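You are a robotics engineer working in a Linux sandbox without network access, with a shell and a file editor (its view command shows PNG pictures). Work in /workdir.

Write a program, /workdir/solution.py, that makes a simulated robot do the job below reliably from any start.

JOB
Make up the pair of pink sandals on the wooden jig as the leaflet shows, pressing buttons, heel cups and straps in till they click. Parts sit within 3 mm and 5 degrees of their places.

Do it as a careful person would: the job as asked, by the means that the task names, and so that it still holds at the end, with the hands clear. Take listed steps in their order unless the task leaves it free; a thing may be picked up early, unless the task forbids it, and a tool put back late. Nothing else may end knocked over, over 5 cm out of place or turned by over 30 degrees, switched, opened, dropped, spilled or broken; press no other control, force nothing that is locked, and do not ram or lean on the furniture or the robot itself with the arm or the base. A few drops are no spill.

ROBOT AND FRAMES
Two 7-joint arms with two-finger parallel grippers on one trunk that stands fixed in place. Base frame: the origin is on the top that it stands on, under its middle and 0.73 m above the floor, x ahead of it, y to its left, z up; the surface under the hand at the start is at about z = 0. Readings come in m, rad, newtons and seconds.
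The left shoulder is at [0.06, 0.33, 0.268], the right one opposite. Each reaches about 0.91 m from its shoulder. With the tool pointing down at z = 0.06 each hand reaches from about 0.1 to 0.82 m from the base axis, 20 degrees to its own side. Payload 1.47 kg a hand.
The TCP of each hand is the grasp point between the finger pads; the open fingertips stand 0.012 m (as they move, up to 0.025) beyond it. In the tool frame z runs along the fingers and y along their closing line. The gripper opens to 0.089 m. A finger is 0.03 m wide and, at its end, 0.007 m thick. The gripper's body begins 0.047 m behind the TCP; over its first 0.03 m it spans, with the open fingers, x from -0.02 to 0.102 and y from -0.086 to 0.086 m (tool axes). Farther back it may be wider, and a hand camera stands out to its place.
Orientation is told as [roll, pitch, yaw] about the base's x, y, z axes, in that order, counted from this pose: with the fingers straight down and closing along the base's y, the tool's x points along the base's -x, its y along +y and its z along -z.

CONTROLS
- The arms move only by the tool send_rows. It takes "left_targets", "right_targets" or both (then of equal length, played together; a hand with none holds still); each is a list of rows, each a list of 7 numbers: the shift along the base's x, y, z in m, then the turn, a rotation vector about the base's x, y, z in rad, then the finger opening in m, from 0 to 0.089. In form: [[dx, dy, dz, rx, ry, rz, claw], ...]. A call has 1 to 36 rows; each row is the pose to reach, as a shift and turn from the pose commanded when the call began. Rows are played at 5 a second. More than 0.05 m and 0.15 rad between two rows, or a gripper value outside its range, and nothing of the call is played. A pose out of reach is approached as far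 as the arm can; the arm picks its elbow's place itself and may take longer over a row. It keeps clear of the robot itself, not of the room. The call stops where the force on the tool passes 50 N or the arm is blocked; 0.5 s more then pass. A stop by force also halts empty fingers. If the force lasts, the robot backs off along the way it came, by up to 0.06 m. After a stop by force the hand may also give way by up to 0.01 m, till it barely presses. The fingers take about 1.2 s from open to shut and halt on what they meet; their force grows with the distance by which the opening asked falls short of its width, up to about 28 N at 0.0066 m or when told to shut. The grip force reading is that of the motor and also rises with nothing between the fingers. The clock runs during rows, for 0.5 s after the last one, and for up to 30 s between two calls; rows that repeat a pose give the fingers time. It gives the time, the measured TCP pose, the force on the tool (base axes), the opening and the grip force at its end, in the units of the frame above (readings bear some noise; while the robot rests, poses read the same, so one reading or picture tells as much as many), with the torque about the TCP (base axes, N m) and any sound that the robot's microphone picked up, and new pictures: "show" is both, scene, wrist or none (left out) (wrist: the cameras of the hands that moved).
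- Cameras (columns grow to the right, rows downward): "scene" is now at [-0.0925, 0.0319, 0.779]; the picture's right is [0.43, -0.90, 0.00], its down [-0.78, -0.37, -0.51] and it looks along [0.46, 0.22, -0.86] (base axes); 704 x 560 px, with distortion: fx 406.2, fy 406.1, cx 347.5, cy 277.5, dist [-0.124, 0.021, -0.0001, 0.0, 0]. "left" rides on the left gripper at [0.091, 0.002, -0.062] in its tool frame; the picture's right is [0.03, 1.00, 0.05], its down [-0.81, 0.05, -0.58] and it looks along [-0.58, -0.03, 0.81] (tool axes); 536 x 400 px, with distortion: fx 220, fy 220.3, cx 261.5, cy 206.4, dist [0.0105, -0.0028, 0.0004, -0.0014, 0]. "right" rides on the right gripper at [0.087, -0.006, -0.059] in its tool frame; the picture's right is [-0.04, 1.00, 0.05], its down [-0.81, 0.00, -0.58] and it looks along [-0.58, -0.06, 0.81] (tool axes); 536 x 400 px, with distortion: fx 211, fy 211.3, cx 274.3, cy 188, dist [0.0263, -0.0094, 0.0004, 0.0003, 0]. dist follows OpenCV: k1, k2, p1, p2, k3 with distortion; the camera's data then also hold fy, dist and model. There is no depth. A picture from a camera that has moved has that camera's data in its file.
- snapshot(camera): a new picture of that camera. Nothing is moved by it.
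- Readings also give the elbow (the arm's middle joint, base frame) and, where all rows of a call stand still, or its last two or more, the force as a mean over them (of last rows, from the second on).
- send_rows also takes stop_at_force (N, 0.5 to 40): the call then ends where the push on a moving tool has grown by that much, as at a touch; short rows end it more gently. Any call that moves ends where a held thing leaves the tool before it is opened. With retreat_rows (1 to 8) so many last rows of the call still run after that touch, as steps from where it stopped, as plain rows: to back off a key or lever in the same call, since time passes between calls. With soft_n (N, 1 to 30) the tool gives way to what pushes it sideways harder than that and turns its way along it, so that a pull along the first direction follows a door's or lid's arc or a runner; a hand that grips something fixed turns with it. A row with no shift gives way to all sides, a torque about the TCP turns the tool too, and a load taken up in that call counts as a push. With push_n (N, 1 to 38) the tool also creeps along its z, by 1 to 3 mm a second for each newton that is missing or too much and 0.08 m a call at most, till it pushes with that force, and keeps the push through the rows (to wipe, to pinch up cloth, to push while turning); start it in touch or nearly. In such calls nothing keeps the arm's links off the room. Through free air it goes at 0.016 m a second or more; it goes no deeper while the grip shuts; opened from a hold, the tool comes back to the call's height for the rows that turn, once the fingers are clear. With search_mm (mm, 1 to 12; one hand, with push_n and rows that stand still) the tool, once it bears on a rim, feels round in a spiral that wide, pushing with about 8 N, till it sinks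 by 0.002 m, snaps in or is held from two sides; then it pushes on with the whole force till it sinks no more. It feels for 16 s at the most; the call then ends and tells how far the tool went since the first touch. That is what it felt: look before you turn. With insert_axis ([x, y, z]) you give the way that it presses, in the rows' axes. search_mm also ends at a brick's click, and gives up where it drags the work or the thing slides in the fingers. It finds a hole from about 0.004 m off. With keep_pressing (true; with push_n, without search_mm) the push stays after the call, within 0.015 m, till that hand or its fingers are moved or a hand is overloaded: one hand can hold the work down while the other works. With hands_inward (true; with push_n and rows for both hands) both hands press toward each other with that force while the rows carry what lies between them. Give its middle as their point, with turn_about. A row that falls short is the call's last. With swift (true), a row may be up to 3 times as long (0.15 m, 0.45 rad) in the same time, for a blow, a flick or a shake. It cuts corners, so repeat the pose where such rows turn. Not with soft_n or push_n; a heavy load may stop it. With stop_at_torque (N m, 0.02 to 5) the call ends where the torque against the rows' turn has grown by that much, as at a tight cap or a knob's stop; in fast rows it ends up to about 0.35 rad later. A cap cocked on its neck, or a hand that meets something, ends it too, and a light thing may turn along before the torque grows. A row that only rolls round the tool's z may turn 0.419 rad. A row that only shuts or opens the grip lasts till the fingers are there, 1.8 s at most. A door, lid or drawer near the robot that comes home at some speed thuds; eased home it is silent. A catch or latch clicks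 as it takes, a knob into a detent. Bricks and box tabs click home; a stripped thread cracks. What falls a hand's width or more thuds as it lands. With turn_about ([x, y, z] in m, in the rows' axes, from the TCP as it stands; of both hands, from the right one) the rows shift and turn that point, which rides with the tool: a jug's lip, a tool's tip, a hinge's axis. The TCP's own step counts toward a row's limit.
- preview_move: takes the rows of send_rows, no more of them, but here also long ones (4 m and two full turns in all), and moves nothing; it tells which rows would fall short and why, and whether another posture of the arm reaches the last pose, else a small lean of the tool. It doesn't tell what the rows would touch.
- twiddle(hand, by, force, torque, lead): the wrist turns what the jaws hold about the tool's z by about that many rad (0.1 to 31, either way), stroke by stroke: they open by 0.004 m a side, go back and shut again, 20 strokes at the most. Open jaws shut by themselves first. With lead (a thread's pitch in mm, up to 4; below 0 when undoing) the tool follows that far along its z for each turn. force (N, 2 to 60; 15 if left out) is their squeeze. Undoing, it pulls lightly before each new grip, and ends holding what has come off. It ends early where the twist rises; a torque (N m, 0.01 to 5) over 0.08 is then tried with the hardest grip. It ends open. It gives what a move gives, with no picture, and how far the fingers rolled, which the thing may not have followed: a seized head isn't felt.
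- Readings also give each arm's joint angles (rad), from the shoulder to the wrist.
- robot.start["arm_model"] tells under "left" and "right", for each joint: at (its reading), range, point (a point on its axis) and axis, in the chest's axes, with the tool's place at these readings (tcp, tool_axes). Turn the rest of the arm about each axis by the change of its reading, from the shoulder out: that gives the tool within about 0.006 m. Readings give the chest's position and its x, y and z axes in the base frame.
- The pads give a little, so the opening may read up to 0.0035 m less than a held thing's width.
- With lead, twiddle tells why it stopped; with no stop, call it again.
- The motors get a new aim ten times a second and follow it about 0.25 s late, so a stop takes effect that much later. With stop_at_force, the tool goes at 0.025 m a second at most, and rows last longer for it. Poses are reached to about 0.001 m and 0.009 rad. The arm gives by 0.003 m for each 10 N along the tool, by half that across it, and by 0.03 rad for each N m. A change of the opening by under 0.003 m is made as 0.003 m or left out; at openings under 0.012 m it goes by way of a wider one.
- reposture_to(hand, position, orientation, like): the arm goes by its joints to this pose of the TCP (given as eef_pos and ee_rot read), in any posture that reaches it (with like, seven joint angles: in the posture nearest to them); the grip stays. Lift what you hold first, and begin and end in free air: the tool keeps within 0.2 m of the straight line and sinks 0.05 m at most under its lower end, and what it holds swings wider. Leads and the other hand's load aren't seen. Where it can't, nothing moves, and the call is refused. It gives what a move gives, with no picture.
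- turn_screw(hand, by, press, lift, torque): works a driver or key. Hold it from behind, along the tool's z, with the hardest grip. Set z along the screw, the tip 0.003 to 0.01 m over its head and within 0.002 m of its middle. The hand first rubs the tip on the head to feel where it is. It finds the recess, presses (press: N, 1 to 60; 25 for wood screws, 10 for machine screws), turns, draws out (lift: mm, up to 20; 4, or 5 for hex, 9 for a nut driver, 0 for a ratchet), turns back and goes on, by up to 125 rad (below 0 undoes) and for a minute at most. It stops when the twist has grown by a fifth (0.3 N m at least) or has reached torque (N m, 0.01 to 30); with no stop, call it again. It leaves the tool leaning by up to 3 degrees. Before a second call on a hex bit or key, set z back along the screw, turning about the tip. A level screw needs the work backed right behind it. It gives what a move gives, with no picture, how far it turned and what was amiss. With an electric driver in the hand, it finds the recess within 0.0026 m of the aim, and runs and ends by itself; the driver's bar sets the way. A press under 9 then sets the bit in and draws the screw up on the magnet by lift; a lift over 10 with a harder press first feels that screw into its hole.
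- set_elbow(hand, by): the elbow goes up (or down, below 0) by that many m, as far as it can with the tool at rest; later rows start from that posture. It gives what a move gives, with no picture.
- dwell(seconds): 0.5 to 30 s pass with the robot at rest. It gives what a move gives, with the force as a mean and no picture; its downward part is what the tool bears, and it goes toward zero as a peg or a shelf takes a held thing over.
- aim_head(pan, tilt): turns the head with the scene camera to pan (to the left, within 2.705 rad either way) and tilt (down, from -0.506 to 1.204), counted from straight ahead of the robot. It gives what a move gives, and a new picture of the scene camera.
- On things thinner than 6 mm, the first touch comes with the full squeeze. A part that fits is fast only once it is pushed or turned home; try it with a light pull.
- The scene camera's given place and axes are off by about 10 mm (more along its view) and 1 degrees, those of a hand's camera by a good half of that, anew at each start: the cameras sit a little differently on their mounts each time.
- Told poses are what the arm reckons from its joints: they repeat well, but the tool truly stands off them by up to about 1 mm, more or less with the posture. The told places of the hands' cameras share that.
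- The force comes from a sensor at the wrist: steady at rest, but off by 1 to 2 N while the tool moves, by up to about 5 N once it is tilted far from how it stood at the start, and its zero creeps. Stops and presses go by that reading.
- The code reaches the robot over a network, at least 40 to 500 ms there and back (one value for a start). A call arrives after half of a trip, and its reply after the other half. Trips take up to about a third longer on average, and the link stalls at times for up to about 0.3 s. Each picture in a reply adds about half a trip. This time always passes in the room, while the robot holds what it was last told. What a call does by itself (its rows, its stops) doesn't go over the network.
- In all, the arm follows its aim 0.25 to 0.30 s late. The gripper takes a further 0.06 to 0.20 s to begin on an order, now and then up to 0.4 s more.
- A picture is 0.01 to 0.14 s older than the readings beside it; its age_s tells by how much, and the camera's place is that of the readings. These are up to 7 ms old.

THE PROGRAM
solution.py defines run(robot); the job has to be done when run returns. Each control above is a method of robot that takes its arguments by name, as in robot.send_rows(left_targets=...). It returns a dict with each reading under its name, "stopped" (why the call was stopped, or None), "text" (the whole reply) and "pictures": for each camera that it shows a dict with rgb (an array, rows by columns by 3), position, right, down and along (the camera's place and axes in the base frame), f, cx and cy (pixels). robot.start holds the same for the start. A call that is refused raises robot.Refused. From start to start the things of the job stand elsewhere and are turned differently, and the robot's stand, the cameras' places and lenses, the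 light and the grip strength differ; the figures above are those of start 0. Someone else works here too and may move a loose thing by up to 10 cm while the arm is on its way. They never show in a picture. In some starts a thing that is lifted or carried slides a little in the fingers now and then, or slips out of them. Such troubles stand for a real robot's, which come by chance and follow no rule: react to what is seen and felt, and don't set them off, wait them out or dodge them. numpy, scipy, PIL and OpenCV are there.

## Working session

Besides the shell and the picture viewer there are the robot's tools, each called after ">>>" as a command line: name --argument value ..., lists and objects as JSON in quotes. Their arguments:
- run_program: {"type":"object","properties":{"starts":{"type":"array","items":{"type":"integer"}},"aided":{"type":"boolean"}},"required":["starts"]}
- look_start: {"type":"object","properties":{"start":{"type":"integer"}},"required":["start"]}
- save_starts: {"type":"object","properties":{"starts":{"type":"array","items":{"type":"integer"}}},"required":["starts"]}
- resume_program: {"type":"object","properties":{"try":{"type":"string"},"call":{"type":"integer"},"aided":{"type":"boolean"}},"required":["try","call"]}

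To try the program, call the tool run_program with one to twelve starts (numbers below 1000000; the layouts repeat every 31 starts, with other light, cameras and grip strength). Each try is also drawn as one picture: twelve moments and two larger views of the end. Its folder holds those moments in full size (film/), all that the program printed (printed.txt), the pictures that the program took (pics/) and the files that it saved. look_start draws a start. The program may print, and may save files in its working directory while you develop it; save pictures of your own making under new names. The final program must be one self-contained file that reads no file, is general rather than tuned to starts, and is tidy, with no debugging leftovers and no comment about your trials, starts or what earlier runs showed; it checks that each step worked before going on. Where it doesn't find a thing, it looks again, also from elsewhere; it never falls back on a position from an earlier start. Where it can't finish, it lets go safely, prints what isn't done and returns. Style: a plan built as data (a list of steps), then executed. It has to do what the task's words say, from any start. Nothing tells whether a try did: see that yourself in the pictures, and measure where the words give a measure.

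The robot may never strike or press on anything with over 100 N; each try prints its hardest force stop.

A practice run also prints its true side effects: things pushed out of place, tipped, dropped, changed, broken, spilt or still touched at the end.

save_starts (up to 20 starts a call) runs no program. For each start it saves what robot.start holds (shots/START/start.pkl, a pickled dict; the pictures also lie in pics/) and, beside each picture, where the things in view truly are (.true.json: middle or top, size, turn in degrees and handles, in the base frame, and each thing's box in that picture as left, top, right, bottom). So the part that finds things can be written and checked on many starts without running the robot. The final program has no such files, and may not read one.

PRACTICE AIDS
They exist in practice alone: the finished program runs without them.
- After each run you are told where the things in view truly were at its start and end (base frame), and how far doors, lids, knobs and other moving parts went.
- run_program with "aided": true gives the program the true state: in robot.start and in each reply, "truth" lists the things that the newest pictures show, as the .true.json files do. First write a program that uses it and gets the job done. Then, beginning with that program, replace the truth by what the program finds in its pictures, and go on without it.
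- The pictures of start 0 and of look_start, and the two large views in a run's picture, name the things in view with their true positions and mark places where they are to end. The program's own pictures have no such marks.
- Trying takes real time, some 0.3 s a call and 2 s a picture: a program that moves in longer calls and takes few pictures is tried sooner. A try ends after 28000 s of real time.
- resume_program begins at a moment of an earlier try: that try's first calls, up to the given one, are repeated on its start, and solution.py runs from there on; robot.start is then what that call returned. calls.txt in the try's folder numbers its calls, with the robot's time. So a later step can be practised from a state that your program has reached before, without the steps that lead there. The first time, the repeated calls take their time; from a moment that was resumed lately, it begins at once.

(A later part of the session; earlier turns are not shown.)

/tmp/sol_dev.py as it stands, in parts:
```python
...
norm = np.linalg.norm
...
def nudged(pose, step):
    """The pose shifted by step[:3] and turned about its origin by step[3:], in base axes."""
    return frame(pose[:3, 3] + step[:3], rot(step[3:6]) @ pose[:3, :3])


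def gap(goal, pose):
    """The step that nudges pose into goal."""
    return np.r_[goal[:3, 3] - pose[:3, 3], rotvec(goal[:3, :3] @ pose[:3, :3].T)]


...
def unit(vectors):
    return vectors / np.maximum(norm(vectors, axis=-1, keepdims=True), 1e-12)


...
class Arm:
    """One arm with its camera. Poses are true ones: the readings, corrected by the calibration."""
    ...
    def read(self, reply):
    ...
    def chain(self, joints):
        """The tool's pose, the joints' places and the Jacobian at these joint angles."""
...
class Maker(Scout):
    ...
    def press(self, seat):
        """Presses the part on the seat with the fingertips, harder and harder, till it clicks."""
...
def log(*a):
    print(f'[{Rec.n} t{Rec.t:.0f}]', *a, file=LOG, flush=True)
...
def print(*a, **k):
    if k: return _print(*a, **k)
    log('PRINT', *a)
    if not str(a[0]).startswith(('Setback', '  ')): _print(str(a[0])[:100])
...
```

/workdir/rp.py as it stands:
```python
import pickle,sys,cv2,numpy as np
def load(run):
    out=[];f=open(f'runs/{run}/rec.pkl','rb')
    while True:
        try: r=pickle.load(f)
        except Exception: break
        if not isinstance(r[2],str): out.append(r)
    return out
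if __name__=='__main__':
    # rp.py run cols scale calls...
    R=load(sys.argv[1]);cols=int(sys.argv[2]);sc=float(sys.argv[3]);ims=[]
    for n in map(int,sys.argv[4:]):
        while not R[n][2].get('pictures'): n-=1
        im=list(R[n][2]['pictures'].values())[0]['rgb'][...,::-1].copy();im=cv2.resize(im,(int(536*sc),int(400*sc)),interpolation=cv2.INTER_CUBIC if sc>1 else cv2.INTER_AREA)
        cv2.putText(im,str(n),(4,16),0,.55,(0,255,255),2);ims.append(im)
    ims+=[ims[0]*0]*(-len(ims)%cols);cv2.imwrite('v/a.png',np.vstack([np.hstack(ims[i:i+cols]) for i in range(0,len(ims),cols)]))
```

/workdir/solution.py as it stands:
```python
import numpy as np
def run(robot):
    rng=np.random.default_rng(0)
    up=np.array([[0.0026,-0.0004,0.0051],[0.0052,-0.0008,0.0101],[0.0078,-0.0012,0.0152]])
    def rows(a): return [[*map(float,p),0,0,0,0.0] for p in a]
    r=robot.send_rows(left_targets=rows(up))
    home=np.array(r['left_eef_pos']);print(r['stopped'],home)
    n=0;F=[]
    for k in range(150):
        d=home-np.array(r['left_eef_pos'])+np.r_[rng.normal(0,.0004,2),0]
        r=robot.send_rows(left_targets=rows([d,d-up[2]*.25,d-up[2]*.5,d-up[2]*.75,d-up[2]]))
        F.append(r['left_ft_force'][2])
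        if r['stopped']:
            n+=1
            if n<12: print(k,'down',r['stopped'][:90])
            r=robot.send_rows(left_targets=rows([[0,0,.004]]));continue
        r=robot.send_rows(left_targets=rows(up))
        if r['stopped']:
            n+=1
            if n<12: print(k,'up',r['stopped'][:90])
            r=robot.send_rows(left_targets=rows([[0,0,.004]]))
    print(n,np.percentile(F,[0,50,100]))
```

>>> resume_program --try "024_start94" --call 593 --aided true

```text
start 94: the program ran to its end; ended at 1181 s after 301 calls; force stops 1, the hardest at 128 N; side effects: the hand isn't clear of sa pad0 r; picture: runs/026_start94/film.png
truly, at the start (base frame, m): left black outsole middle [0.365, 0.506, 0.016], turned -3.0 degrees; left cork midsole middle [0.256, -0.053, 0.003], turned -176.0 degrees; left cream footbed middle [0.459, 0.723, 0.001], turned -17.0 degrees; right black outsole middle [0.291, 0.192, 0.016], turned -11.0 degrees; right cork midsole middle [0.346, 0.08, 0.003], turned -3.0 degrees; right cream footbed middle [0.433, 0.602, 0.001], turned 141.0 degrees; teal cushion button middle [0.27, 0.397, 0.001], turned 48.0 degrees; teal cushion button middle [0.19, 0.251, 0.001], turned 32.0 degrees; pink heel cup middle [0.564, 0.503, 0.023], turned -9.0 degrees; pink buckle strap middle [0.646, 0.606, 0.024], turned 14.0 degrees; pink flower strap middle [0.6, 0.681, 0.023], turned -9.0 degrees; teal cushion button middle [0.178, 0.131, 0.001], turned -163.0 degrees; teal cushion button middle [0.293, 0.44, 0.001], turned 129.0 degrees; pink heel cup middle [0.262, 0.287, 0.018], turned 168.0 degrees; pink buckle strap middle [0.641, 0.033, 0.006], turned 33.0 degrees; pink flower strap middle [0.622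, -0.081, 0.007], turned 141.0 degrees
truly, at the end (base frame, m): left black outsole middle [0.466, 0.393, 0.03], turned -9.0 degrees; left cork midsole middle [0.466, 0.393, 0.028], turned -9.0 degrees; left cream footbed middle [0.466, 0.392, 0.039], turned -9.0 degrees; right black outsole middle [0.446, 0.269, 0.03], turned -9.0 degrees; right cork midsole middle [0.446, 0.269, 0.028], turned -9.0 degrees; right cream footbed middle [0.446, 0.269, 0.039], turned -10.0 degrees; teal cushion button middle [0.485, 0.39, 0.049], turned 124.0 degrees; teal cushion button middle [0.19, 0.251, 0.001], turned 32.0 degrees; teal cushion button middle [0.386, 0.278, 0.049], turned 72.0 degrees; teal cushion button middle [0.406, 0.402, 0.049], turned -148.0 degrees; pink heel cup middle [0.262, 0.287, 0.018], turned 168.0 degrees; pink buckle strap middle [0.641, 0.033, 0.006], turned 33.0 degrees; pink flower strap middle [0.622, -0.081, 0.007], turned 141.0 degrees; finisher leaflet middle [0.556, -0.482, 0.134], turned -99.0 degrees; sandal leaflet middle [0.689, 0.308, 0.134], turned -101.0 degrees; steel flange middle [0.249, -0.377, 0.002], turned -72.0 degrees
None [0.3847 0.2792 0.0791]
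15 down stopped in row 5 (left hand): the force on the tool passed its limit at 128 N (the reading
1 [ 3.3 27.2 32.6]
```

```bash
cd /workdir && cat > dev/wig.py <<'E'
import numpy as np
VARIANTS=[('closed',0,0,0,90)]
def run(robot):
    rng=np.random.default_rng(1)
    up=np.array([0.0078,-0.0012,0.0152])
    def go(a,c,**k): return robot.send_rows(left_targets=[[*map(float,p),0,0,0,c] for p in a],**k)
    r=go([up/2,up,up+[0,0,.005]],0.)
    home=np.array(r['left_eef_pos'])
    for name,c,dx,dz,N in VARIANTS:
        out=[];F=[];inside=False
        for k in range(N):
            if not inside:
                r=go([[0,0,.005],[0,0,.01]],c)
                r=go([home+[dx,0,-.005+dz]-r['left_eef_pos']],c)
                r=go([-up*.3,-up*.65],c);inside=True
            a=[up*.3*np.sin(i*2*np.pi/6)+np.r_[rng.normal(0,.0007,2),0] for i in range(1,36)]+[np.zeros(3)]
            r=go(a,c);F.append(r['left_ft_force'][2])
            if r['stopped']: out.append((k,r['stopped'].split('at ')[1][:6]));inside=False
            elif k%5==4: r=go([up*.3,up*.65],c);inside=False
        if inside: r=go([up*.3,up*.65],c)
        print(name,out,np.percentile(F,[10,50,100]),np.array(r['left_eef_pos'])-home)
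E
cp dev/wig.py solution.py
```

```text
(no output)
```

>>> resume_program --try "024_start94" --call 593 --aided true

```text
start 94: the program ran to its end; ended at 1520 s after 163 calls; force stops 0; side effects: the hand isn't clear of sa pad0 r; picture: runs/027_start94/film.png
truly, at the start (base frame, m): left black outsole middle [0.365, 0.506, 0.016], turned -3.0 degrees; left cork midsole middle [0.256, -0.053, 0.003], turned -176.0 degrees; left cream footbed middle [0.459, 0.723, 0.001], turned -17.0 degrees; right black outsole middle [0.291, 0.192, 0.016], turned -11.0 degrees; right cork midsole middle [0.346, 0.08, 0.003], turned -3.0 degrees; right cream footbed middle [0.433, 0.602, 0.001], turned 141.0 degrees; teal cushion button middle [0.27, 0.397, 0.001], turned 48.0 degrees; teal cushion button middle [0.19, 0.251, 0.001], turned 32.0 degrees; pink heel cup middle [0.564, 0.503, 0.023], turned -9.0 degrees; pink buckle strap middle [0.646, 0.606, 0.024], turned 14.0 degrees; pink flower strap middle [0.6, 0.681, 0.023], turned -9.0 degrees; teal cushion button middle [0.178, 0.131, 0.001], turned -163.0 degrees; teal cushion button middle [0.293, 0.44, 0.001], turned 129.0 degrees; pink heel cup middle [0.262, 0.287, 0.018], turned 168.0 degrees; pink buckle strap middle [0.641, 0.033, 0.006], turned 33.0 degrees; pink flower strap middle [0.622, -0.081, 0.007], turned 141.0 degrees
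truly, at the end (base frame, m): left black outsole middle [0.466, 0.393, 0.03], turned -9.0 degrees; left cork midsole middle [0.466, 0.393, 0.028], turned -9.0 degrees; left cream footbed middle [0.466, 0.392, 0.039], turned -9.0 degrees; right black outsole middle [0.446, 0.268, 0.03], turned -10.0 degrees; right cork midsole middle [0.446, 0.269, 0.028], turned -10.0 degrees; right cream footbed middle [0.445, 0.269, 0.039], turned -10.0 degrees; teal cushion button middle [0.485, 0.39, 0.049], turned 124.0 degrees; teal cushion button middle [0.19, 0.251, 0.001], turned 32.0 degrees; teal cushion button middle [0.385, 0.279, 0.049], turned 72.0 degrees; teal cushion button middle [0.406, 0.402, 0.049], turned -148.0 degrees; pink heel cup middle [0.262, 0.287, 0.018], turned 168.0 degrees; pink buckle strap middle [0.641, 0.033, 0.006], turned 33.0 degrees; pink flower strap middle [0.622, -0.081, 0.007], turned 141.0 degrees; finisher leaflet middle [0.556, -0.482, 0.134], turned -99.0 degrees; sandal leaflet middle [0.689, 0.308, 0.134], turned -101.0 degrees; steel flange middle [0.249, -0.377, 0.002], turned -72.0 degrees
closed [] [14.68 16.55 17.9 ] [ 0.0005  0.001  -0.0044]
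```

```bash
cd /workdir && ls -ld --time-style=full-iso runs/02[4567]_start94/{solution.py,film.png} | cut -c30-; cat > solution.py <<'E'
import numpy as np
np.set_printoptions(suppress=True,precision=2)
def run(robot):
    rng=np.random.default_rng(0)
    up=np.array([[0.0026,-0.0004,0.0051],[0.0052,-0.0008,0.0101],[0.0078,-0.0012,0.0152]])
    def rows(a): return [[*map(float,p),0,0,0,0.0] for p in a]
    r=robot.send_rows(left_targets=rows(up))
    home=np.array(r['left_eef_pos']);print(r['stopped'],home)
    n=0;F=[]
    for k in range(30):
        if k<=15: off=np.r_[rng.normal(0,.0004,2),0]
        d=home-np.array(r['left_eef_pos'])+off
        t=r['t']
        r=robot.send_rows(left_targets=rows([d,d-up[2]*.25,d-up[2]*.5,d-up[2]*.75,d-up[2]]))
        F.append(r['left_ft_force'][2])
        if k in (14,15,16): print(k,off*1000,d*1000,r['t']-t,(r['left_eef_pos']-home)*1000,r['left_ft_force'])
        if r['stopped']:
            n+=1
            if n<12: print(k,'down',r['stopped'][:80])
            r=robot.send_rows(left_targets=rows([[0,0,.004]]));continue
        r=robot.send_rows(left_targets=rows(up))
        if r['stopped']:
            n+=1
            if n<12: print(k,'up',r['stopped'][:80])
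            r=robot.send_rows(left_targets=rows([[0,0,.004]]))
    print(n,np.percentile(F,[0,50,100]))
E
```

```text
197 1970-01-01 00:00:00.000000000 +0000 runs/024_start94/film.png
349 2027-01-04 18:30:16.180864310 +0000 runs/024_start94/solution.py
665 1970-01-01 00:00:00.000000000 +0000 runs/025_start94/film.png
998 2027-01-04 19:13:01.344890717 +0000 runs/025_start94/solution.py
472 1970-01-01 00:00:00.000000000 +0000 runs/026_start94/film.png
991 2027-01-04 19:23:21.323365089 +0000 runs/026_start94/solution.py
072 1970-01-01 00:00:00.000000000 +0000 runs/027_start94/film.png
043 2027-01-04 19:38:21.831672873 +0000 runs/027_start94/solution.py
```

>>> resume_program --try "024_start94" --call 593 --aided true

```text
start 94: the program ran to its end; ended at 824 s after 61 calls; force stops 1, the hardest at 170 N; side effects: the hand isn't clear of sa pad0 r; picture: runs/028_start94/film.png
truly, at the start (base frame, m): left black outsole middle [0.365, 0.506, 0.016], turned -3.0 degrees; left cork midsole middle [0.256, -0.053, 0.003], turned -176.0 degrees; left cream footbed middle [0.459, 0.723, 0.001], turned -17.0 degrees; right black outsole middle [0.291, 0.192, 0.016], turned -11.0 degrees; right cork midsole middle [0.346, 0.08, 0.003], turned -3.0 degrees; right cream footbed middle [0.433, 0.602, 0.001], turned 141.0 degrees; teal cushion button middle [0.27, 0.397, 0.001], turned 48.0 degrees; teal cushion button middle [0.19, 0.251, 0.001], turned 32.0 degrees; pink heel cup middle [0.564, 0.503, 0.023], turned -9.0 degrees; pink buckle strap middle [0.646, 0.606, 0.024], turned 14.0 degrees; pink flower strap middle [0.6, 0.681, 0.023], turned -9.0 degrees; teal cushion button middle [0.178, 0.131, 0.001], turned -163.0 degrees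; teal cushion button middle [0.293, 0.44, 0.001], turned 129.0 degrees; pink heel cup middle [0.262, 0.287, 0.018], turned 168.0 degrees; pink buckle strap middle [0.641, 0.033, 0.006], turned 33.0 degrees; pink flower strap middle [0.622, -0.081, 0.007], turned 141.0 degrees
truly, at the end (base frame, m): left black outsole middle [0.466, 0.393, 0.03], turned -9.0 degrees; left cork midsole middle [0.466, 0.393, 0.028], turned -9.0 degrees; left cream footbed middle [0.466, 0.392, 0.039], turned -9.0 degrees; right black outsole middle [0.446, 0.267, 0.03], turned -9.0 degrees; right cork midsole middle [0.446, 0.268, 0.028], turned -9.0 degrees; right cream footbed middle [0.446, 0.267, 0.039], turned -9.0 degrees; teal cushion button middle [0.485, 0.39, 0.049], turned 124.0 degrees; teal cushion button middle [0.19, 0.251, 0.001], turned 32.0 degrees; teal cushion button middle [0.385, 0.277, 0.049], turned 73.0 degrees; teal cushion button middle [0.406, 0.402, 0.049], turned -148.0 degrees; pink heel cup middle [0.262, 0.287, 0.018], turned 168.0 degrees; pink buckle strap middle [0.641, 0.033, 0.006], turned 33.0 degrees; pink flower strap middle [0.622, -0.081, 0.007], turned 141.0 degrees; finisher leaflet middle [0.556, -0.482, 0.134], turned -99.0 degrees; sandal leaflet middle [0.689, 0.308, 0.134], turned -101.0 degrees; steel flange middle [0.249, -0.377, 0.002], turned -72.0 degrees
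None [0.38 0.28 0.08]
1 down stopped in row 5 (left hand): the force on the tool passed its limit at 170 N (t
14 [-0.18  0.09  0.  ] [-0.08 -0.11  0.1 ] 1.7000000000000455 [-0.5  0.  -1.1] [-0.9, 0.1, 26.9]
15 [-0.4  -0.08  0.  ] [-0.5   0.02 -0.1 ] 1.6000000000000227 [-1.1 -0.1 -1.2] [-0.7, 0.5, 26.5]
16 [-0.4  -0.08  0.  ] [0.8  0.42 0.  ] 1.7000000000000455 [-0.5  0.3 -1.1] [-1.7, 2.1, 27.1]
1 [-0.6  26.55 28.9 ]
```

```bash
cd /workdir
cat > dev/cyc.py <<'E'
import numpy as np
np.set_printoptions(suppress=True,precision=2)
C,DX,TILT,N=0.018,0.0135,0.05,110
def run(robot):
    rng=np.random.default_rng()
    up=np.array([[0.0026,-0.0004,0.0051],[0.0052,-0.0008,0.0101],[0.0078,-0.0012,0.0152]])
    def rows(a,c=C): return [[*map(float,p),0,0,0,c] for p in a]
    r=robot.send_rows(left_targets=rows(list(up)+[up[2]+[0,0,.006]],0.));print(r['stopped'])
    r=robot.send_rows(left_targets=[[DX,0,0,0,TILT,0,C]]*5)
    r=robot.send_rows(left_targets=rows([[0,0,-.0058]]))
    home=np.array(r['left_eef_pos']);print(r['stopped'],home*1000,r['left_ft_force'])
    n=0;F=[]
    for k in range(N):
        off=np.r_[rng.normal(0,.0004,2),0]
        d=home-np.array(r['left_eef_pos'])+off
        r=robot.send_rows(left_targets=rows([d,d-up[2]*.25,d-up[2]*.5,d-up[2]*.75,d-up[2]]),**({'show':'wrist'} if k==1 else {}))
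        F.append(r['left_ft_force'][2])
        if k in (1,N-1): print(k,(r['left_eef_pos']-home)*1000,r['left_ft_force'],r['left_wrist_torque'],r['left_width'],r['left_ee_rot'])
        if r['stopped']:
            n+=1
            if n<12: print(k,'down',r['stopped'][:80])
            r=robot.send_rows(left_targets=rows([[0,0,.004]]));continue
        r=robot.send_rows(left_targets=rows(up))
        if r['stopped']:
            n+=1
            if n<12: print(k,'up',r['stopped'][:80])
            r=robot.send_rows(left_targets=rows([[0,0,.004]]))
    print(n,np.percentile(F,[0,50,100]))
E
cp dev/cyc.py solution.py
```

```text
(no output)
```

>>> resume_program --try "024_start94" --call 593

```text
start 94: the program ran to its end; ended at 1083 s after 228 calls; force stops 1, the hardest at 128 N; side effects: sa pad0 r is still touched; picture: runs/029_start94/film.png
truly, at the start (base frame, m): left black outsole middle [0.365, 0.506, 0.016], turned -3.0 degrees; left cork midsole middle [0.256, -0.053, 0.003], turned -176.0 degrees; left cream footbed middle [0.459, 0.723, 0.001], turned -17.0 degrees; right black outsole middle [0.291, 0.192, 0.016], turned -11.0 degrees; right cork midsole middle [0.346, 0.08, 0.003], turned -3.0 degrees; right cream footbed middle [0.433, 0.602, 0.001], turned 141.0 degrees; teal cushion button middle [0.27, 0.397, 0.001], turned 48.0 degrees; teal cushion button middle [0.19, 0.251, 0.001], turned 32.0 degrees; pink heel cup middle [0.564, 0.503, 0.023], turned -9.0 degrees; pink buckle strap middle [0.646, 0.606, 0.024], turned 14.0 degrees; pink flower strap middle [0.6, 0.681, 0.023], turned -9.0 degrees; teal cushion button middle [0.178, 0.131, 0.001], turned -163.0 degrees; teal cushion button middle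 [0.293, 0.44, 0.001], turned 129.0 degrees; pink heel cup middle [0.262, 0.287, 0.018], turned 168.0 degrees; pink buckle strap middle [0.641, 0.033, 0.006], turned 33.0 degrees; pink flower strap middle [0.622, -0.081, 0.007], turned 141.0 degrees
truly, at the end (base frame, m): left black outsole middle [0.466, 0.393, 0.03], turned -9.0 degrees; left cork midsole middle [0.466, 0.393, 0.028], turned -9.0 degrees; left cream footbed middle [0.466, 0.392, 0.039], turned -9.0 degrees; right black outsole middle [0.446, 0.269, 0.03], turned -9.0 degrees; right cork midsole middle [0.446, 0.27, 0.028], turned -9.0 degrees; right cream footbed middle [0.446, 0.269, 0.039], turned -9.0 degrees; teal cushion button middle [0.485, 0.39, 0.049], turned 124.0 degrees; teal cushion button middle [0.19, 0.251, 0.001], turned 32.0 degrees; pink heel cup middle [0.564, 0.503, 0.023], turned -9.0 degrees; pink flower strap middle [0.6, 0.681, 0.023], turned -9.0 degrees; teal cushion button middle [0.386, 0.279, 0.049], turned 57.0 degrees; teal cushion button middle [0.406, 0.402, 0.049], turned -148.0 degrees; pink heel cup middle [0.262, 0.287, 0.018], turned 168.0 degrees; pink buckle strap middle [0.641, 0.033, 0.006], turned 33.0 degrees; pink flower strap middle [0.622, -0.081, 0.007], turned 141.0 degrees; sandal leaflet middle [0.689, 0.308, 0.134], turned -101.0 degrees
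stopped in row 3 (left hand): the force on the tool passed its limit at 128 N (the readings are from after the stop); the commanded pose is now the measured one
None [400.5 280.1  78.4] [-5.1, 2.5, 16.2]
1 [ -5.5   0.8 -10.4] [0.5, 0.7, 9.4] [-0.02, -0.09, -0.02] 0.0196 [-0.03, -0.004, -1.541]
32 up stopped in row 2 (left hand): the held thing left the tool; the commanded pose i
41 up stopped in row 3 (left hand): the held thing left the tool; the commanded pose i
52 up stopped in row 3 (left hand): the held thing left the tool; the commanded pose i
60 up stopped in row 3 (left hand): the held thing left the tool; the commanded pose i
77 up stopped in row 3 (left hand): the held thing left the tool; the commanded pose i
109 [-2.   0.  -0.6] [-6.0, 0.1, 33.3] [-0.01, 0.46, 0.01] 0.018 [-0.051, -0.007, -1.545]
5 [ 2.3  31.85 47.3 ]
```

```bash
cd /workdir && cat > dev/cyc.py <<'E'
import numpy as np
np.set_printoptions(suppress=True,precision=2)
C,DX,DY,TILT,N,SIG=0.004,0.005,0.005,(0.03,0.05),100,.0008
def run(robot):
    rng=np.random.default_rng()
    up=np.array([0.0070,-0.0012,0.0152])
    def go(a,c=C,turn=(0,0),**k): return robot.send_rows(left_targets=[[*map(float,p),*turn,0,c] for p in a],**k)
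    r=go([up*.7,up+[0,0,.006]],0.);print(r['stopped'])
    if r['stopped']: r=go([[0,0,.006]],0.)
    home=np.array([0.3847+DX,0.2792+DY,0.0795])
    r=go([home+[0,0,.006]-r['left_eef_pos']]*8,turn=TILT)
    r=go([home-r['left_eef_pos']])
    print(r['stopped'],r['left_ft_force'],r['left_width'])
    r=go([-up*.25,-up*.5,-up*.75,-up],show='wrist');print((r['left_eef_pos']-home)*1000,r['left_ft_force'],r['left_wrist_torque'],r['left_width'],r['left_ee_rot'])
    r=go([up/2,up])
    n=0
    for k in range(N):
        a=[]
        for j in range(4):
            d=home-np.array(r['left_eef_pos'])+np.r_[rng.normal(0,SIG,2),0]
            a+=[d-up*s for s in (0,.25,.5,.75,1,1,.66,.33,-.1)]
        r=go(a)
        if r['stopped']:
            n+=1
            if n<8 or 'force' in r['stopped']: print(k,r['stopped'][:80])
            r=go([[0,0,.006]])
    print(n);go([[0,0,.03]])
E
cp dev/cyc.py solution.py
```

```text
(no output)
```

>>> resume_program --try "024_start94" --call 593

```text
start 94: the program ran to its end; ended at 1568 s after 107 calls; force stops 1, the hardest at 499 N; side effects: none; picture: runs/030_start94/film.png
truly, at the start (base frame, m): left black outsole middle [0.365, 0.506, 0.016], turned -3.0 degrees; left cork midsole middle [0.256, -0.053, 0.003], turned -176.0 degrees; left cream footbed middle [0.459, 0.723, 0.001], turned -17.0 degrees; right black outsole middle [0.291, 0.192, 0.016], turned -11.0 degrees; right cork midsole middle [0.346, 0.08, 0.003], turned -3.0 degrees; right cream footbed middle [0.433, 0.602, 0.001], turned 141.0 degrees; teal cushion button middle [0.27, 0.397, 0.001], turned 48.0 degrees; teal cushion button middle [0.19, 0.251, 0.001], turned 32.0 degrees; pink heel cup middle [0.564, 0.503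, 0.023], turned -9.0 degrees; pink buckle strap middle [0.646, 0.606, 0.024], turned 14.0 degrees; pink flower strap middle [0.6, 0.681, 0.023], turned -9.0 degrees; teal cushion button middle [0.178, 0.131, 0.001], turned -163.0 degrees; teal cushion button middle [0.293, 0.44, 0.001], turned 129.0 degrees; pink heel cup middle [0.262, 0.287, 0.018], turned 168.0 degrees; pink buckle strap middle [0.641, 0.033, 0.006], turned 33.0 degrees; pink flower strap middle [0.622, -0.081, 0.007], turned 141.0 degrees
truly, at the end (base frame, m): left black outsole middle [0.466, 0.393, 0.03], turned -9.0 degrees; left cork midsole middle [0.466, 0.393, 0.028], turned -9.0 degrees; left cream footbed middle [0.466, 0.392, 0.039], turned -9.0 degrees; right black outsole middle [0.444, 0.269, 0.03], turned -8.0 degrees; right cork midsole middle [0.443, 0.269, 0.028], turned -8.0 degrees; right cream footbed middle [0.443, 0.269, 0.039], turned -8.0 degrees; teal cushion button middle [0.485, 0.39, 0.049], turned 124.0 degrees; teal cushion button middle [0.19, 0.251, 0.001], turned 32.0 degrees; pink heel cup middle [0.564, 0.503, 0.023], turned -9.0 degrees; teal cushion button middle [0.383, 0.277, 0.049], turned 88.0 degrees; teal cushion button middle [0.406, 0.402, 0.049], turned -148.0 degrees; pink heel cup middle [0.262, 0.287, 0.018], turned 168.0 degrees; pink buckle strap middle [0.641, 0.033, 0.006], turned 33.0 degrees; pink flower strap middle [0.622, -0.081, 0.007], turned 141.0 degrees; finisher leaflet middle [0.556, -0.482, 0.134], turned -99.0 degrees; sandal leaflet middle [0.689, 0.308, 0.134], turned -101.0 degrees
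None
None [-0.4, 0.5, -0.4] 0.004
[-0.2  0.1 -1.5] [-2.0, 0.5, 27.3] [-0.32, 0.08, -0.02] 0.0 [-0.035, 0.021, -1.541]
0 stopped in row 16 (left hand): the force on the tool passed its limit at 499 N (
1
```

```bash
cd /workdir
cat > dev/cyc2.py <<'E'
import numpy as np,pickle
np.set_printoptions(suppress=True,precision=2)
def run(robot):
    rng=np.random.default_rng();L=[]
    up=np.array([0.0070,-0.0012,0.0152])
    def go(a,c=0.,**k):
        r=robot.send_rows(left_targets=[[*map(float,p),0,0,0,c] for p in a],**k);L.append({k:v for k,v in r.items() if k!='pictures'})
        if r.get('heard'): print(len(L),r['heard'])
        return r
    r=go([up*.7,up+[0,0,.01]],show='wrist');print(r['stopped'])
    if r['stopped']: r=go([[0,0,.01]])
    for name,home,u in (('other',[0.4055,0.402,0.0795],[.007,.0015,.0152]),('same',[0.3847,0.2792,0.0795],up)):
        home,u=np.array(home),np.array(u)
        d=home+[0,0,.01]-r['left_eef_pos'];r=go([d/4,d/2,d*.75,d])
        for k in range(20):
            d=home-np.array(r['left_eef_pos'])+np.r_[rng.normal(0,.0004,2),0]
            r=go([d-u*s for s in (0,.25,.5,.75,1)]);f=r['left_ft_force']
            if not r['stopped']: r=go([u/3,u*2/3,u],**({'show':'wrist'} if k%4==0 else {}))
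            if r['stopped']:
                print(name,k,len(L),r['stopped'][:80]);r=go([[0,0,.004]],show='wrist')
        print(name,f);r=go([[0,0,.01]],show='wrist')
    pickle.dump(L,open('L.pkl','wb'))
E
cp dev/cyc2.py solution.py
```

```text
(no output)
```

>>> resume_program --try "024_start94" --call 593 --aided true

```text
start 94: the program ran to its end; ended at 860 s after 85 calls; force stops 0; side effects: the hand isn't clear of sa pad0 r; picture: runs/031_start94/film.png
truly, at the start (base frame, m): left black outsole middle [0.365, 0.506, 0.016], turned -3.0 degrees; left cork midsole middle [0.256, -0.053, 0.003], turned -176.0 degrees; left cream footbed middle [0.459, 0.723, 0.001], turned -17.0 degrees; right black outsole middle [0.291, 0.192, 0.016], turned -11.0 degrees; right cork midsole middle [0.346, 0.08, 0.003], turned -3.0 degrees; right cream footbed middle [0.433, 0.602, 0.001], turned 141.0 degrees; teal cushion button middle [0.27, 0.397, 0.001], turned 48.0 degrees; teal cushion button middle [0.19, 0.251, 0.001], turned 32.0 degrees; pink heel cup middle [0.564, 0.503, 0.023], turned -9.0 degrees; pink buckle strap middle [0.646, 0.606, 0.024], turned 14.0 degrees; pink flower strap middle [0.6, 0.681, 0.023], turned -9.0 degrees; teal cushion button middle [0.178, 0.131, 0.001], turned -163.0 degrees; teal cushion button middle [0.293, 0.44, 0.001], turned 129.0 degrees; pink heel cup middle [0.262, 0.287, 0.018], turned 168.0 degrees; pink buckle strap middle [0.641, 0.033, 0.006], turned 33.0 degrees; pink flower strap middle [0.622, -0.081, 0.007], turned 141.0 degrees
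truly, at the end (base frame, m): left black outsole middle [0.467, 0.393, 0.03], turned -9.0 degrees; left cork midsole middle [0.467, 0.393, 0.028], turned -9.0 degrees; left cream footbed middle [0.467, 0.392, 0.039], turned -9.0 degrees; right black outsole middle [0.444, 0.269, 0.03], turned -10.0 degrees; right cork midsole middle [0.444, 0.269, 0.028], turned -10.0 degrees; right cream footbed middle [0.444, 0.269, 0.039], turned -10.0 degrees; teal cushion button middle [0.485, 0.39, 0.049], turned 123.0 degrees; teal cushion button middle [0.19, 0.251, 0.001], turned 32.0 degrees; teal cushion button middle [0.384, 0.279, 0.049], turned 72.0 degrees; teal cushion button middle [0.406, 0.403, 0.049], turned -148.0 degrees; pink heel cup middle [0.262, 0.287, 0.018], turned 168.0 degrees; pink buckle strap middle [0.641, 0.033, 0.006], turned 33.0 degrees; pink flower strap middle [0.622, -0.081, 0.007], turned 141.0 degrees; finisher leaflet middle [0.556, -0.482, 0.134], turned -99.0 degrees; sandal leaflet middle [0.689, 0.308, 0.134], turned -101.0 degrees; steel flange middle [0.249, -0.377, 0.002], turned -72.0 degrees
None
other [-2.6, -0.1, 25.1]
same [-3.5, 1.7, 27.8]
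```

```bash
cd /workdir
cp /tmp/sol_dev.py solution.py; cat > t17.py <<'E'
import re,glob,pickle,numpy as np
from rp import load
exec(open('solution.py').read().split('\n\nimport pickle, time, traceback')[0])
np.set_printoptions(suppress=True,precision=2,linewidth=200)
D=[]
for f in sorted(glob.glob('runs/0[12]*/log.txt')):
    run=f.split('/')[1];P=[];kind=None
    for l in open(f):
        m=re.match(r'\[(\d+) t\d+\] (.*)',l)
        if not m: continue
        if m[2].startswith('===== press'): P.append((m[2].split()[3],[]))
        elif m[2].startswith('press ') and P: P[-1][1].append(int(m[1]))
    if not P: continue
    R=load(run)
    class Rb: start=R[0][2]
    if 'arm_model' not in Rb.start or 'left' not in Rb.start['pictures']: continue
    for kind,ns in P:
        if not ns: continue
        name='left' if 'left_targets' in R[ns[0]][1] else 'right';a=Arm(Rb,name);a.read(R[ns[0]-1][2]);p0,f0,q0=a.told,a.force,a.joints;T0=np.array(R[ns[0]-1][2][name+'_wrist_torque']);aim=p0;rows=[]
        for n in range(ns[0],ns[-1]+1):
            aim=nudged(aim,np.array(R[n][1][name+'_targets'][-1][:6]));a.read(R[n][2])
            rows.append(dict(lag=gap(a.told,aim),mv=gap(a.told,p0),F=a.force-f0,T=R[n][2][name+'_wrist_torque']-T0,snap=R[n][2].get('heard')))
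        D.append(dict(run=run,kind=kind,J=a.chain(q0)[2],rows=rows,out=unit((p0[:3,3]-a.shoulder)*(1,1,0)),r=norm((p0[:3,3]-a.shoulder)[:2])))
pickle.dump(D,open('/tmp/press.pkl','wb'));print(len(D))
from collections import defaultdict
S=defaultdict(list)
for d in D:
    if d['rows'][-1]['snap']: S[d['run']].append(f"{d['kind'][:3]}{d['rows'][-2]['F'][2] if len(d['rows'])>1 else 0:.0f}-{d['rows'][-1]['F'][2]:.0f}")
for k,v in S.items(): print(k,' '.join(v))
E
OMP_NUM_THREADS=1 python t17.py
```

```text
127
014_start34 but21-28 but9-12 but15-20 but20-26 hee19-26 hee20-26 buc26-31 buc20-26
017_start34 but16-19 but9-11 but14-20 but21-26 hee19-26 hee20-25 buc28-31 buc15-21 flo9-13 flo14-19
017_start39 but20-26 but19-24 but16-19 but14-18 hee20-26 hee15-19 buc20-24 buc28-29 flo14-17 flo20-29
017_start43 but8-15 but21-27 but22-28 but20-24 hee19-26 hee23-27 buc15-20
017_start56 but14-19 but22-26 but14-20 but20-25 hee16-14 hee14-15 buc14-19 buc21-27 flo12-17 flo17-20
024_start100 but16-21 but14-19 but22-28 but19-25 hee15-17 hee20-26 buc14-19 buc21-26 flo14-18 flo15-18
024_start120 but9-13 but20-26 but21-26 but15-17 hee13-18 hee25-30 buc20-25 buc25-32 flo11-18
024_start93 but15-20 but22-25 but8-14 but15-22 hee22-25 hee13-18 buc15-18 buc21-27 flo14-19 flo14-18
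024_start94 but10-14 but20-24 but18-24 but21-25 hee11-16 hee14-2 buc20-24 buc20-26 flo18-23 flo18-25
024_start95 but12-16 but27-31 but22-25 but20-25 hee22-27 hee15-20 buc16-18 buc24-28 flo15-19 flo19-26
024_start97 but12-15 but16-18 but14-19 but12-16 hee15-21 hee17-25 buc18-22 buc21-26 flo8-13 flo20-27
024_start98 but23-29 but13-18 but14-18 but14-19 hee21-26 hee24-30 buc19-24 buc25-29 flo20-26 flo12-16
024_start99 but23-25 but14-19 but22-25 but8-13 hee27-30 hee20-28 buc20-25 buc21-27 flo18-29 flo14-20
```

```bash
cd /workdir && cat > t18.py <<'E'
import pickle,numpy as np
from scipy.optimize import nnls
np.set_printoptions(suppress=True,precision=2,linewidth=200)
D=pickle.load(open('/tmp/press.pkl','rb'))
A=[];b=[];W=np.array([1,1,1,.2,.2,.2]);meta=[]
for d in D:
    r0=d['rows'][0]
    for r in d['rows'][1:]:
        if r['F'][2]<14: continue
        J=d['J'];tau=J.T@np.r_[r['F'],r['T']]
        A.append(W[:,None]*np.c_[J*tau,J@np.tanh(tau/2)]);b.append(W*r['lag']);meta.append((d['run'],d['kind'],r['F'][2],d['r'],r['lag'][2]*1000,r['mv'][2]*1000,r['lag'][:3]@d['out']*1000,r['F']@d['out'],r0['F'][2],(r['lag']-r['mv']-r0['lag']+r0['mv'])[2]*1000))
A=np.array(A);b=np.array(b);c,_=nnls(A.reshape(-1,8),b.ravel());print(c*1000,len(A));e=(A@c-b)*1000;print(e.std(0),abs(e).max(0))
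for run in sorted({m[0] for m in meta}):
    k=[i for i,m in enumerate(meta) if m[0]==run];M=np.array([meta[i][2:] for i in k])
    print(run,e[k].mean(0),'r',M[:,1].min().round(2),M[:,1].max().round(2),'mm/N',np.percentile(M[:,7]/(M[:,0]-M[:,6]),[5,50,95]))
for d in D[::12]: 
    C=d['J']*c[:7]@d['J'].T;print(round(d['r'],2),C[:,2]*1000*30,C[:3,2]@d['out']*30000)
print('first force',np.percentile([d['rows'][0]['F'][2] for d in D],[0,5,25,50,75,95,100]))
for kind in ('button','heel','buckle','flower'): print(kind,np.percentile([d['rows'][-1]['mv'][2]*1000+5 for d in D if d['kind']==kind and d['rows'][-1]['snap']],[0,5,50,95,100]),np.percentile([d['rows'][-2]['mv'][2]*1000+5 for d in D if d['kind']==kind and d['rows'][-1]['snap']],[0,5,50,95,100]))
E
python t18.py
```

```text
[ 0.8   1.76  2.29  1.7   9.19  0.   14.1   0.  ] 260
[0.83 0.96 1.75 0.97 1.07 0.42] [3.04 3.21 7.19 3.51 5.65 1.61]
014_start34 [ 1.46  0.18 -4.05  0.64 -2.22 -0.07] r 0.26 0.34 mm/N [0.49 0.6  0.65]
017_start34 [ 0.72  0.25 -4.01  0.09 -1.9   0.  ] r 0.26 0.36 mm/N [0.5  0.63 0.67]
017_start39 [ 1.48  0.57 -2.    0.25 -2.3   0.3 ] r 0.35 0.64 mm/N [0.56 0.7  0.89]
017_start43 [ 0.88  0.27 -2.86 -0.01 -1.8   0.1 ] r 0.33 0.51 mm/N [0.49 0.57 0.66]
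017_start56 [ 0.37 -1.01 -2.77 -0.05 -1.57 -0.66] r 0.4 0.53 mm/N [0.43 0.68 0.8 ]
024_start100 [ 1.39 -0.04 -2.89  0.2  -2.03 -0.  ] r 0.29 0.41 mm/N [0.5  0.58 0.73]
024_start120 [ 1.06  0.42 -0.86  0.28 -2.71  0.13] r 0.37 0.63 mm/N [0.59 0.7  0.9 ]
024_start93 [ 0.55  0.09 -3.33 -0.61 -1.39 -0.01] r 0.32 0.45 mm/N [0.52 0.59 0.77]
024_start94 [ 1.38  0.08 -2.45 -0.34 -2.05 -0.04] r 0.33 0.69 mm/N [0.53 0.68 0.78]
024_start95 [ 1.45  0.37 -1.88  0.25 -2.1   0.09] r 0.36 0.59 mm/N [0.5  0.65 0.97]
024_start97 [ 1.    0.79 -1.21  0.98 -2.25  0.34] r 0.29 0.62 mm/N [0.52 0.72 1.04]
024_start98 [ 0.86 -0.58 -2.34 -0.59 -1.88 -0.06] r 0.4 0.55 mm/N [0.44 0.7  0.85]
024_start99 [ 1.21  0.26 -4.    0.11 -1.64  0.04] r 0.29 0.41 mm/N [0.5  0.59 0.71]
0.29 [  9.83   5.26  10.25  15.24 -28.77   0.15] 11.147690408728687
0.3 [  9.8    4.65  11.18  13.08 -31.09  -0.03] 10.844339992336842
0.41 [ 10.71   1.34  13.75   8.7  -35.56   0.31] 10.696582347531622
0.45 [  7.67  -6.11  10.03  -8.72 -26.65  -3.35] 9.806291393186287
0.4 [ 11.44   3.15  13.08   6.7  -35.61   0.04] 11.79093199606335
0.63 [  2.4   10.82  23.91  34.96 -22.45   2.19] 10.463207712828236
0.34 [  8.17   0.96   7.67   3.04 -22.25   1.94] 8.11330652768754
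0.38 [ 10.57  -2.96  13.54 -12.58 -34.65  -0.4 ] 10.915984200058409
0.52 [  9.3    8.73  20.72  34.63 -29.48  -1.22] 12.754610881308384
0.51 [  6.99   8.42  14.52  16.71 -30.56   4.1 ] 10.90524757370583
0.36 [ 11.31   1.01  11.59   5.7  -33.49   0.31] 11.27467762459328
first force [1.6  2.23 3.85 4.9  6.05 8.   9.3 ]
button [-1.   -0.8   0.1   0.84  1.  ] [-0.2   0.3   1.1   1.89  2.  ]
heel [-2.4  -2.28 -1.7  -0.68 -0.5 ] [-1.8  -1.48 -0.75  0.27  0.3 ]
buckle [-0.6  -0.44  0.4   1.06  1.2 ] [0.2  0.44 1.3  1.88 2.1 ]
flower [-1.  -0.9  0.1  0.8  1. ] [-1.6 -1.2  1.   1.8  2. ]
```

```bash
cd /workdir && cat > t18.py <<'E'
import pickle,numpy as np
from scipy.optimize import nnls
np.set_printoptions(suppress=True,precision=3,linewidth=200)
D=pickle.load(open('/tmp/press.pkl','rb'))
W=np.array([1,1,1,.2,.2,.2]);rows=[]
for d in D:
    for r in d['rows']:
        side=np.cross([0,0,1],d['out']);B=np.array([d['out'],side,[0,0,1]])
        rows.append((d['r'],*(B@r['F']),*(B@r['lag'][:3]*1000),*(B@r['lag'][3:]*1000),d,r))
M=np.array([r[:10] for r in rows]);k=M[:,3]>12
for name,extra in (('joints',0),('+cart',1)):
    A=[];b=[]
    for row in rows:
        d,r=row[10:];J=d['J'];w=np.r_[r['F'],r['T']];tau=J.T@w
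        A.append(W[:,None]*np.c_[J*tau,extra*w*[0,0,1,0,0,0],extra*w*[1,1,0,0,0,0],extra*w*[0,0,0,1,1,1],extra*np.eye(6)[2]]);b.append(W*r['lag'])
    A=np.array(A)[k];b=np.array(b)[k];c=np.linalg.lstsq(A.reshape(-1,11),b.ravel(),rcond=None)[0];e=(A@c-b)*1000;print(name,c*1000,e.mean(0),e.std(0))
# plain regression: forces from lags
for lo,hi in ((.25,.33),(.33,.4),(.4,.5),(.5,.58),(.58,.7)):
    s=k&(M[:,0]>lo)&(M[:,0]<=hi);m=M[s]
    print(lo,hi,s.sum(),'z mm/N',np.percentile(m[:,6]/m[:,3],[0,50,100]),'out lag/N',np.median(m[:,4]/m[:,3]).round(3),'Fout/Fz',np.percentile(m[:,1]/m[:,3],[5,50,95]),'Fs/Fz',np.percentile(m[:,2]/m[:,3],[5,95]),'tilt',np.median(m[:,8]/m[:,3]).round(2))
E
python t18.py
```

```text
joints [ -0.113   1.414   3.61    2.965  10.219 -11.937  10.295   0.      0.      0.      0.   ] [ 0.851 -0.04  -1.32   0.056 -0.585 -0.021] [1.022 0.978 1.448 1.17  1.242 0.445]
+cart [ 0.75   0.796  1.58   1.572  1.659  0.513 -7.898  0.27   0.064 29.144 -0.078] [ 0.033 -0.019 -0.    -0.002 -0.05   0.013] [0.562 0.468 0.582 0.444 0.498 0.276]
0.25 0.33 55 z mm/N [0.397 0.504 0.605] out lag/N 0.261 Fout/Fz [-0.141 -0.041  0.039] Fs/Fz [-0.079  0.104] tilt -0.41
0.33 0.4 77 z mm/N [0.41  0.521 0.616] out lag/N 0.268 Fout/Fz [-0.119 -0.031  0.086] Fs/Fz [-0.102  0.092] tilt -0.62
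0.4 0.5 133 z mm/N [0.314 0.567 0.716] out lag/N 0.293 Fout/Fz [-0.143 -0.043  0.069] Fs/Fz [-0.1    0.077] tilt -0.63
0.5 0.58 36 z mm/N [0.523 0.663 0.766] out lag/N 0.324 Fout/Fz [-0.074  0.04   0.154] Fs/Fz [-0.039  0.056] tilt -0.9
0.58 0.7 20 z mm/N [0.67  0.772 0.871] out lag/N 0.277 Fout/Fz [-0.065  0.031  0.147] Fs/Fz [-0.094  0.022] tilt -0.78
```

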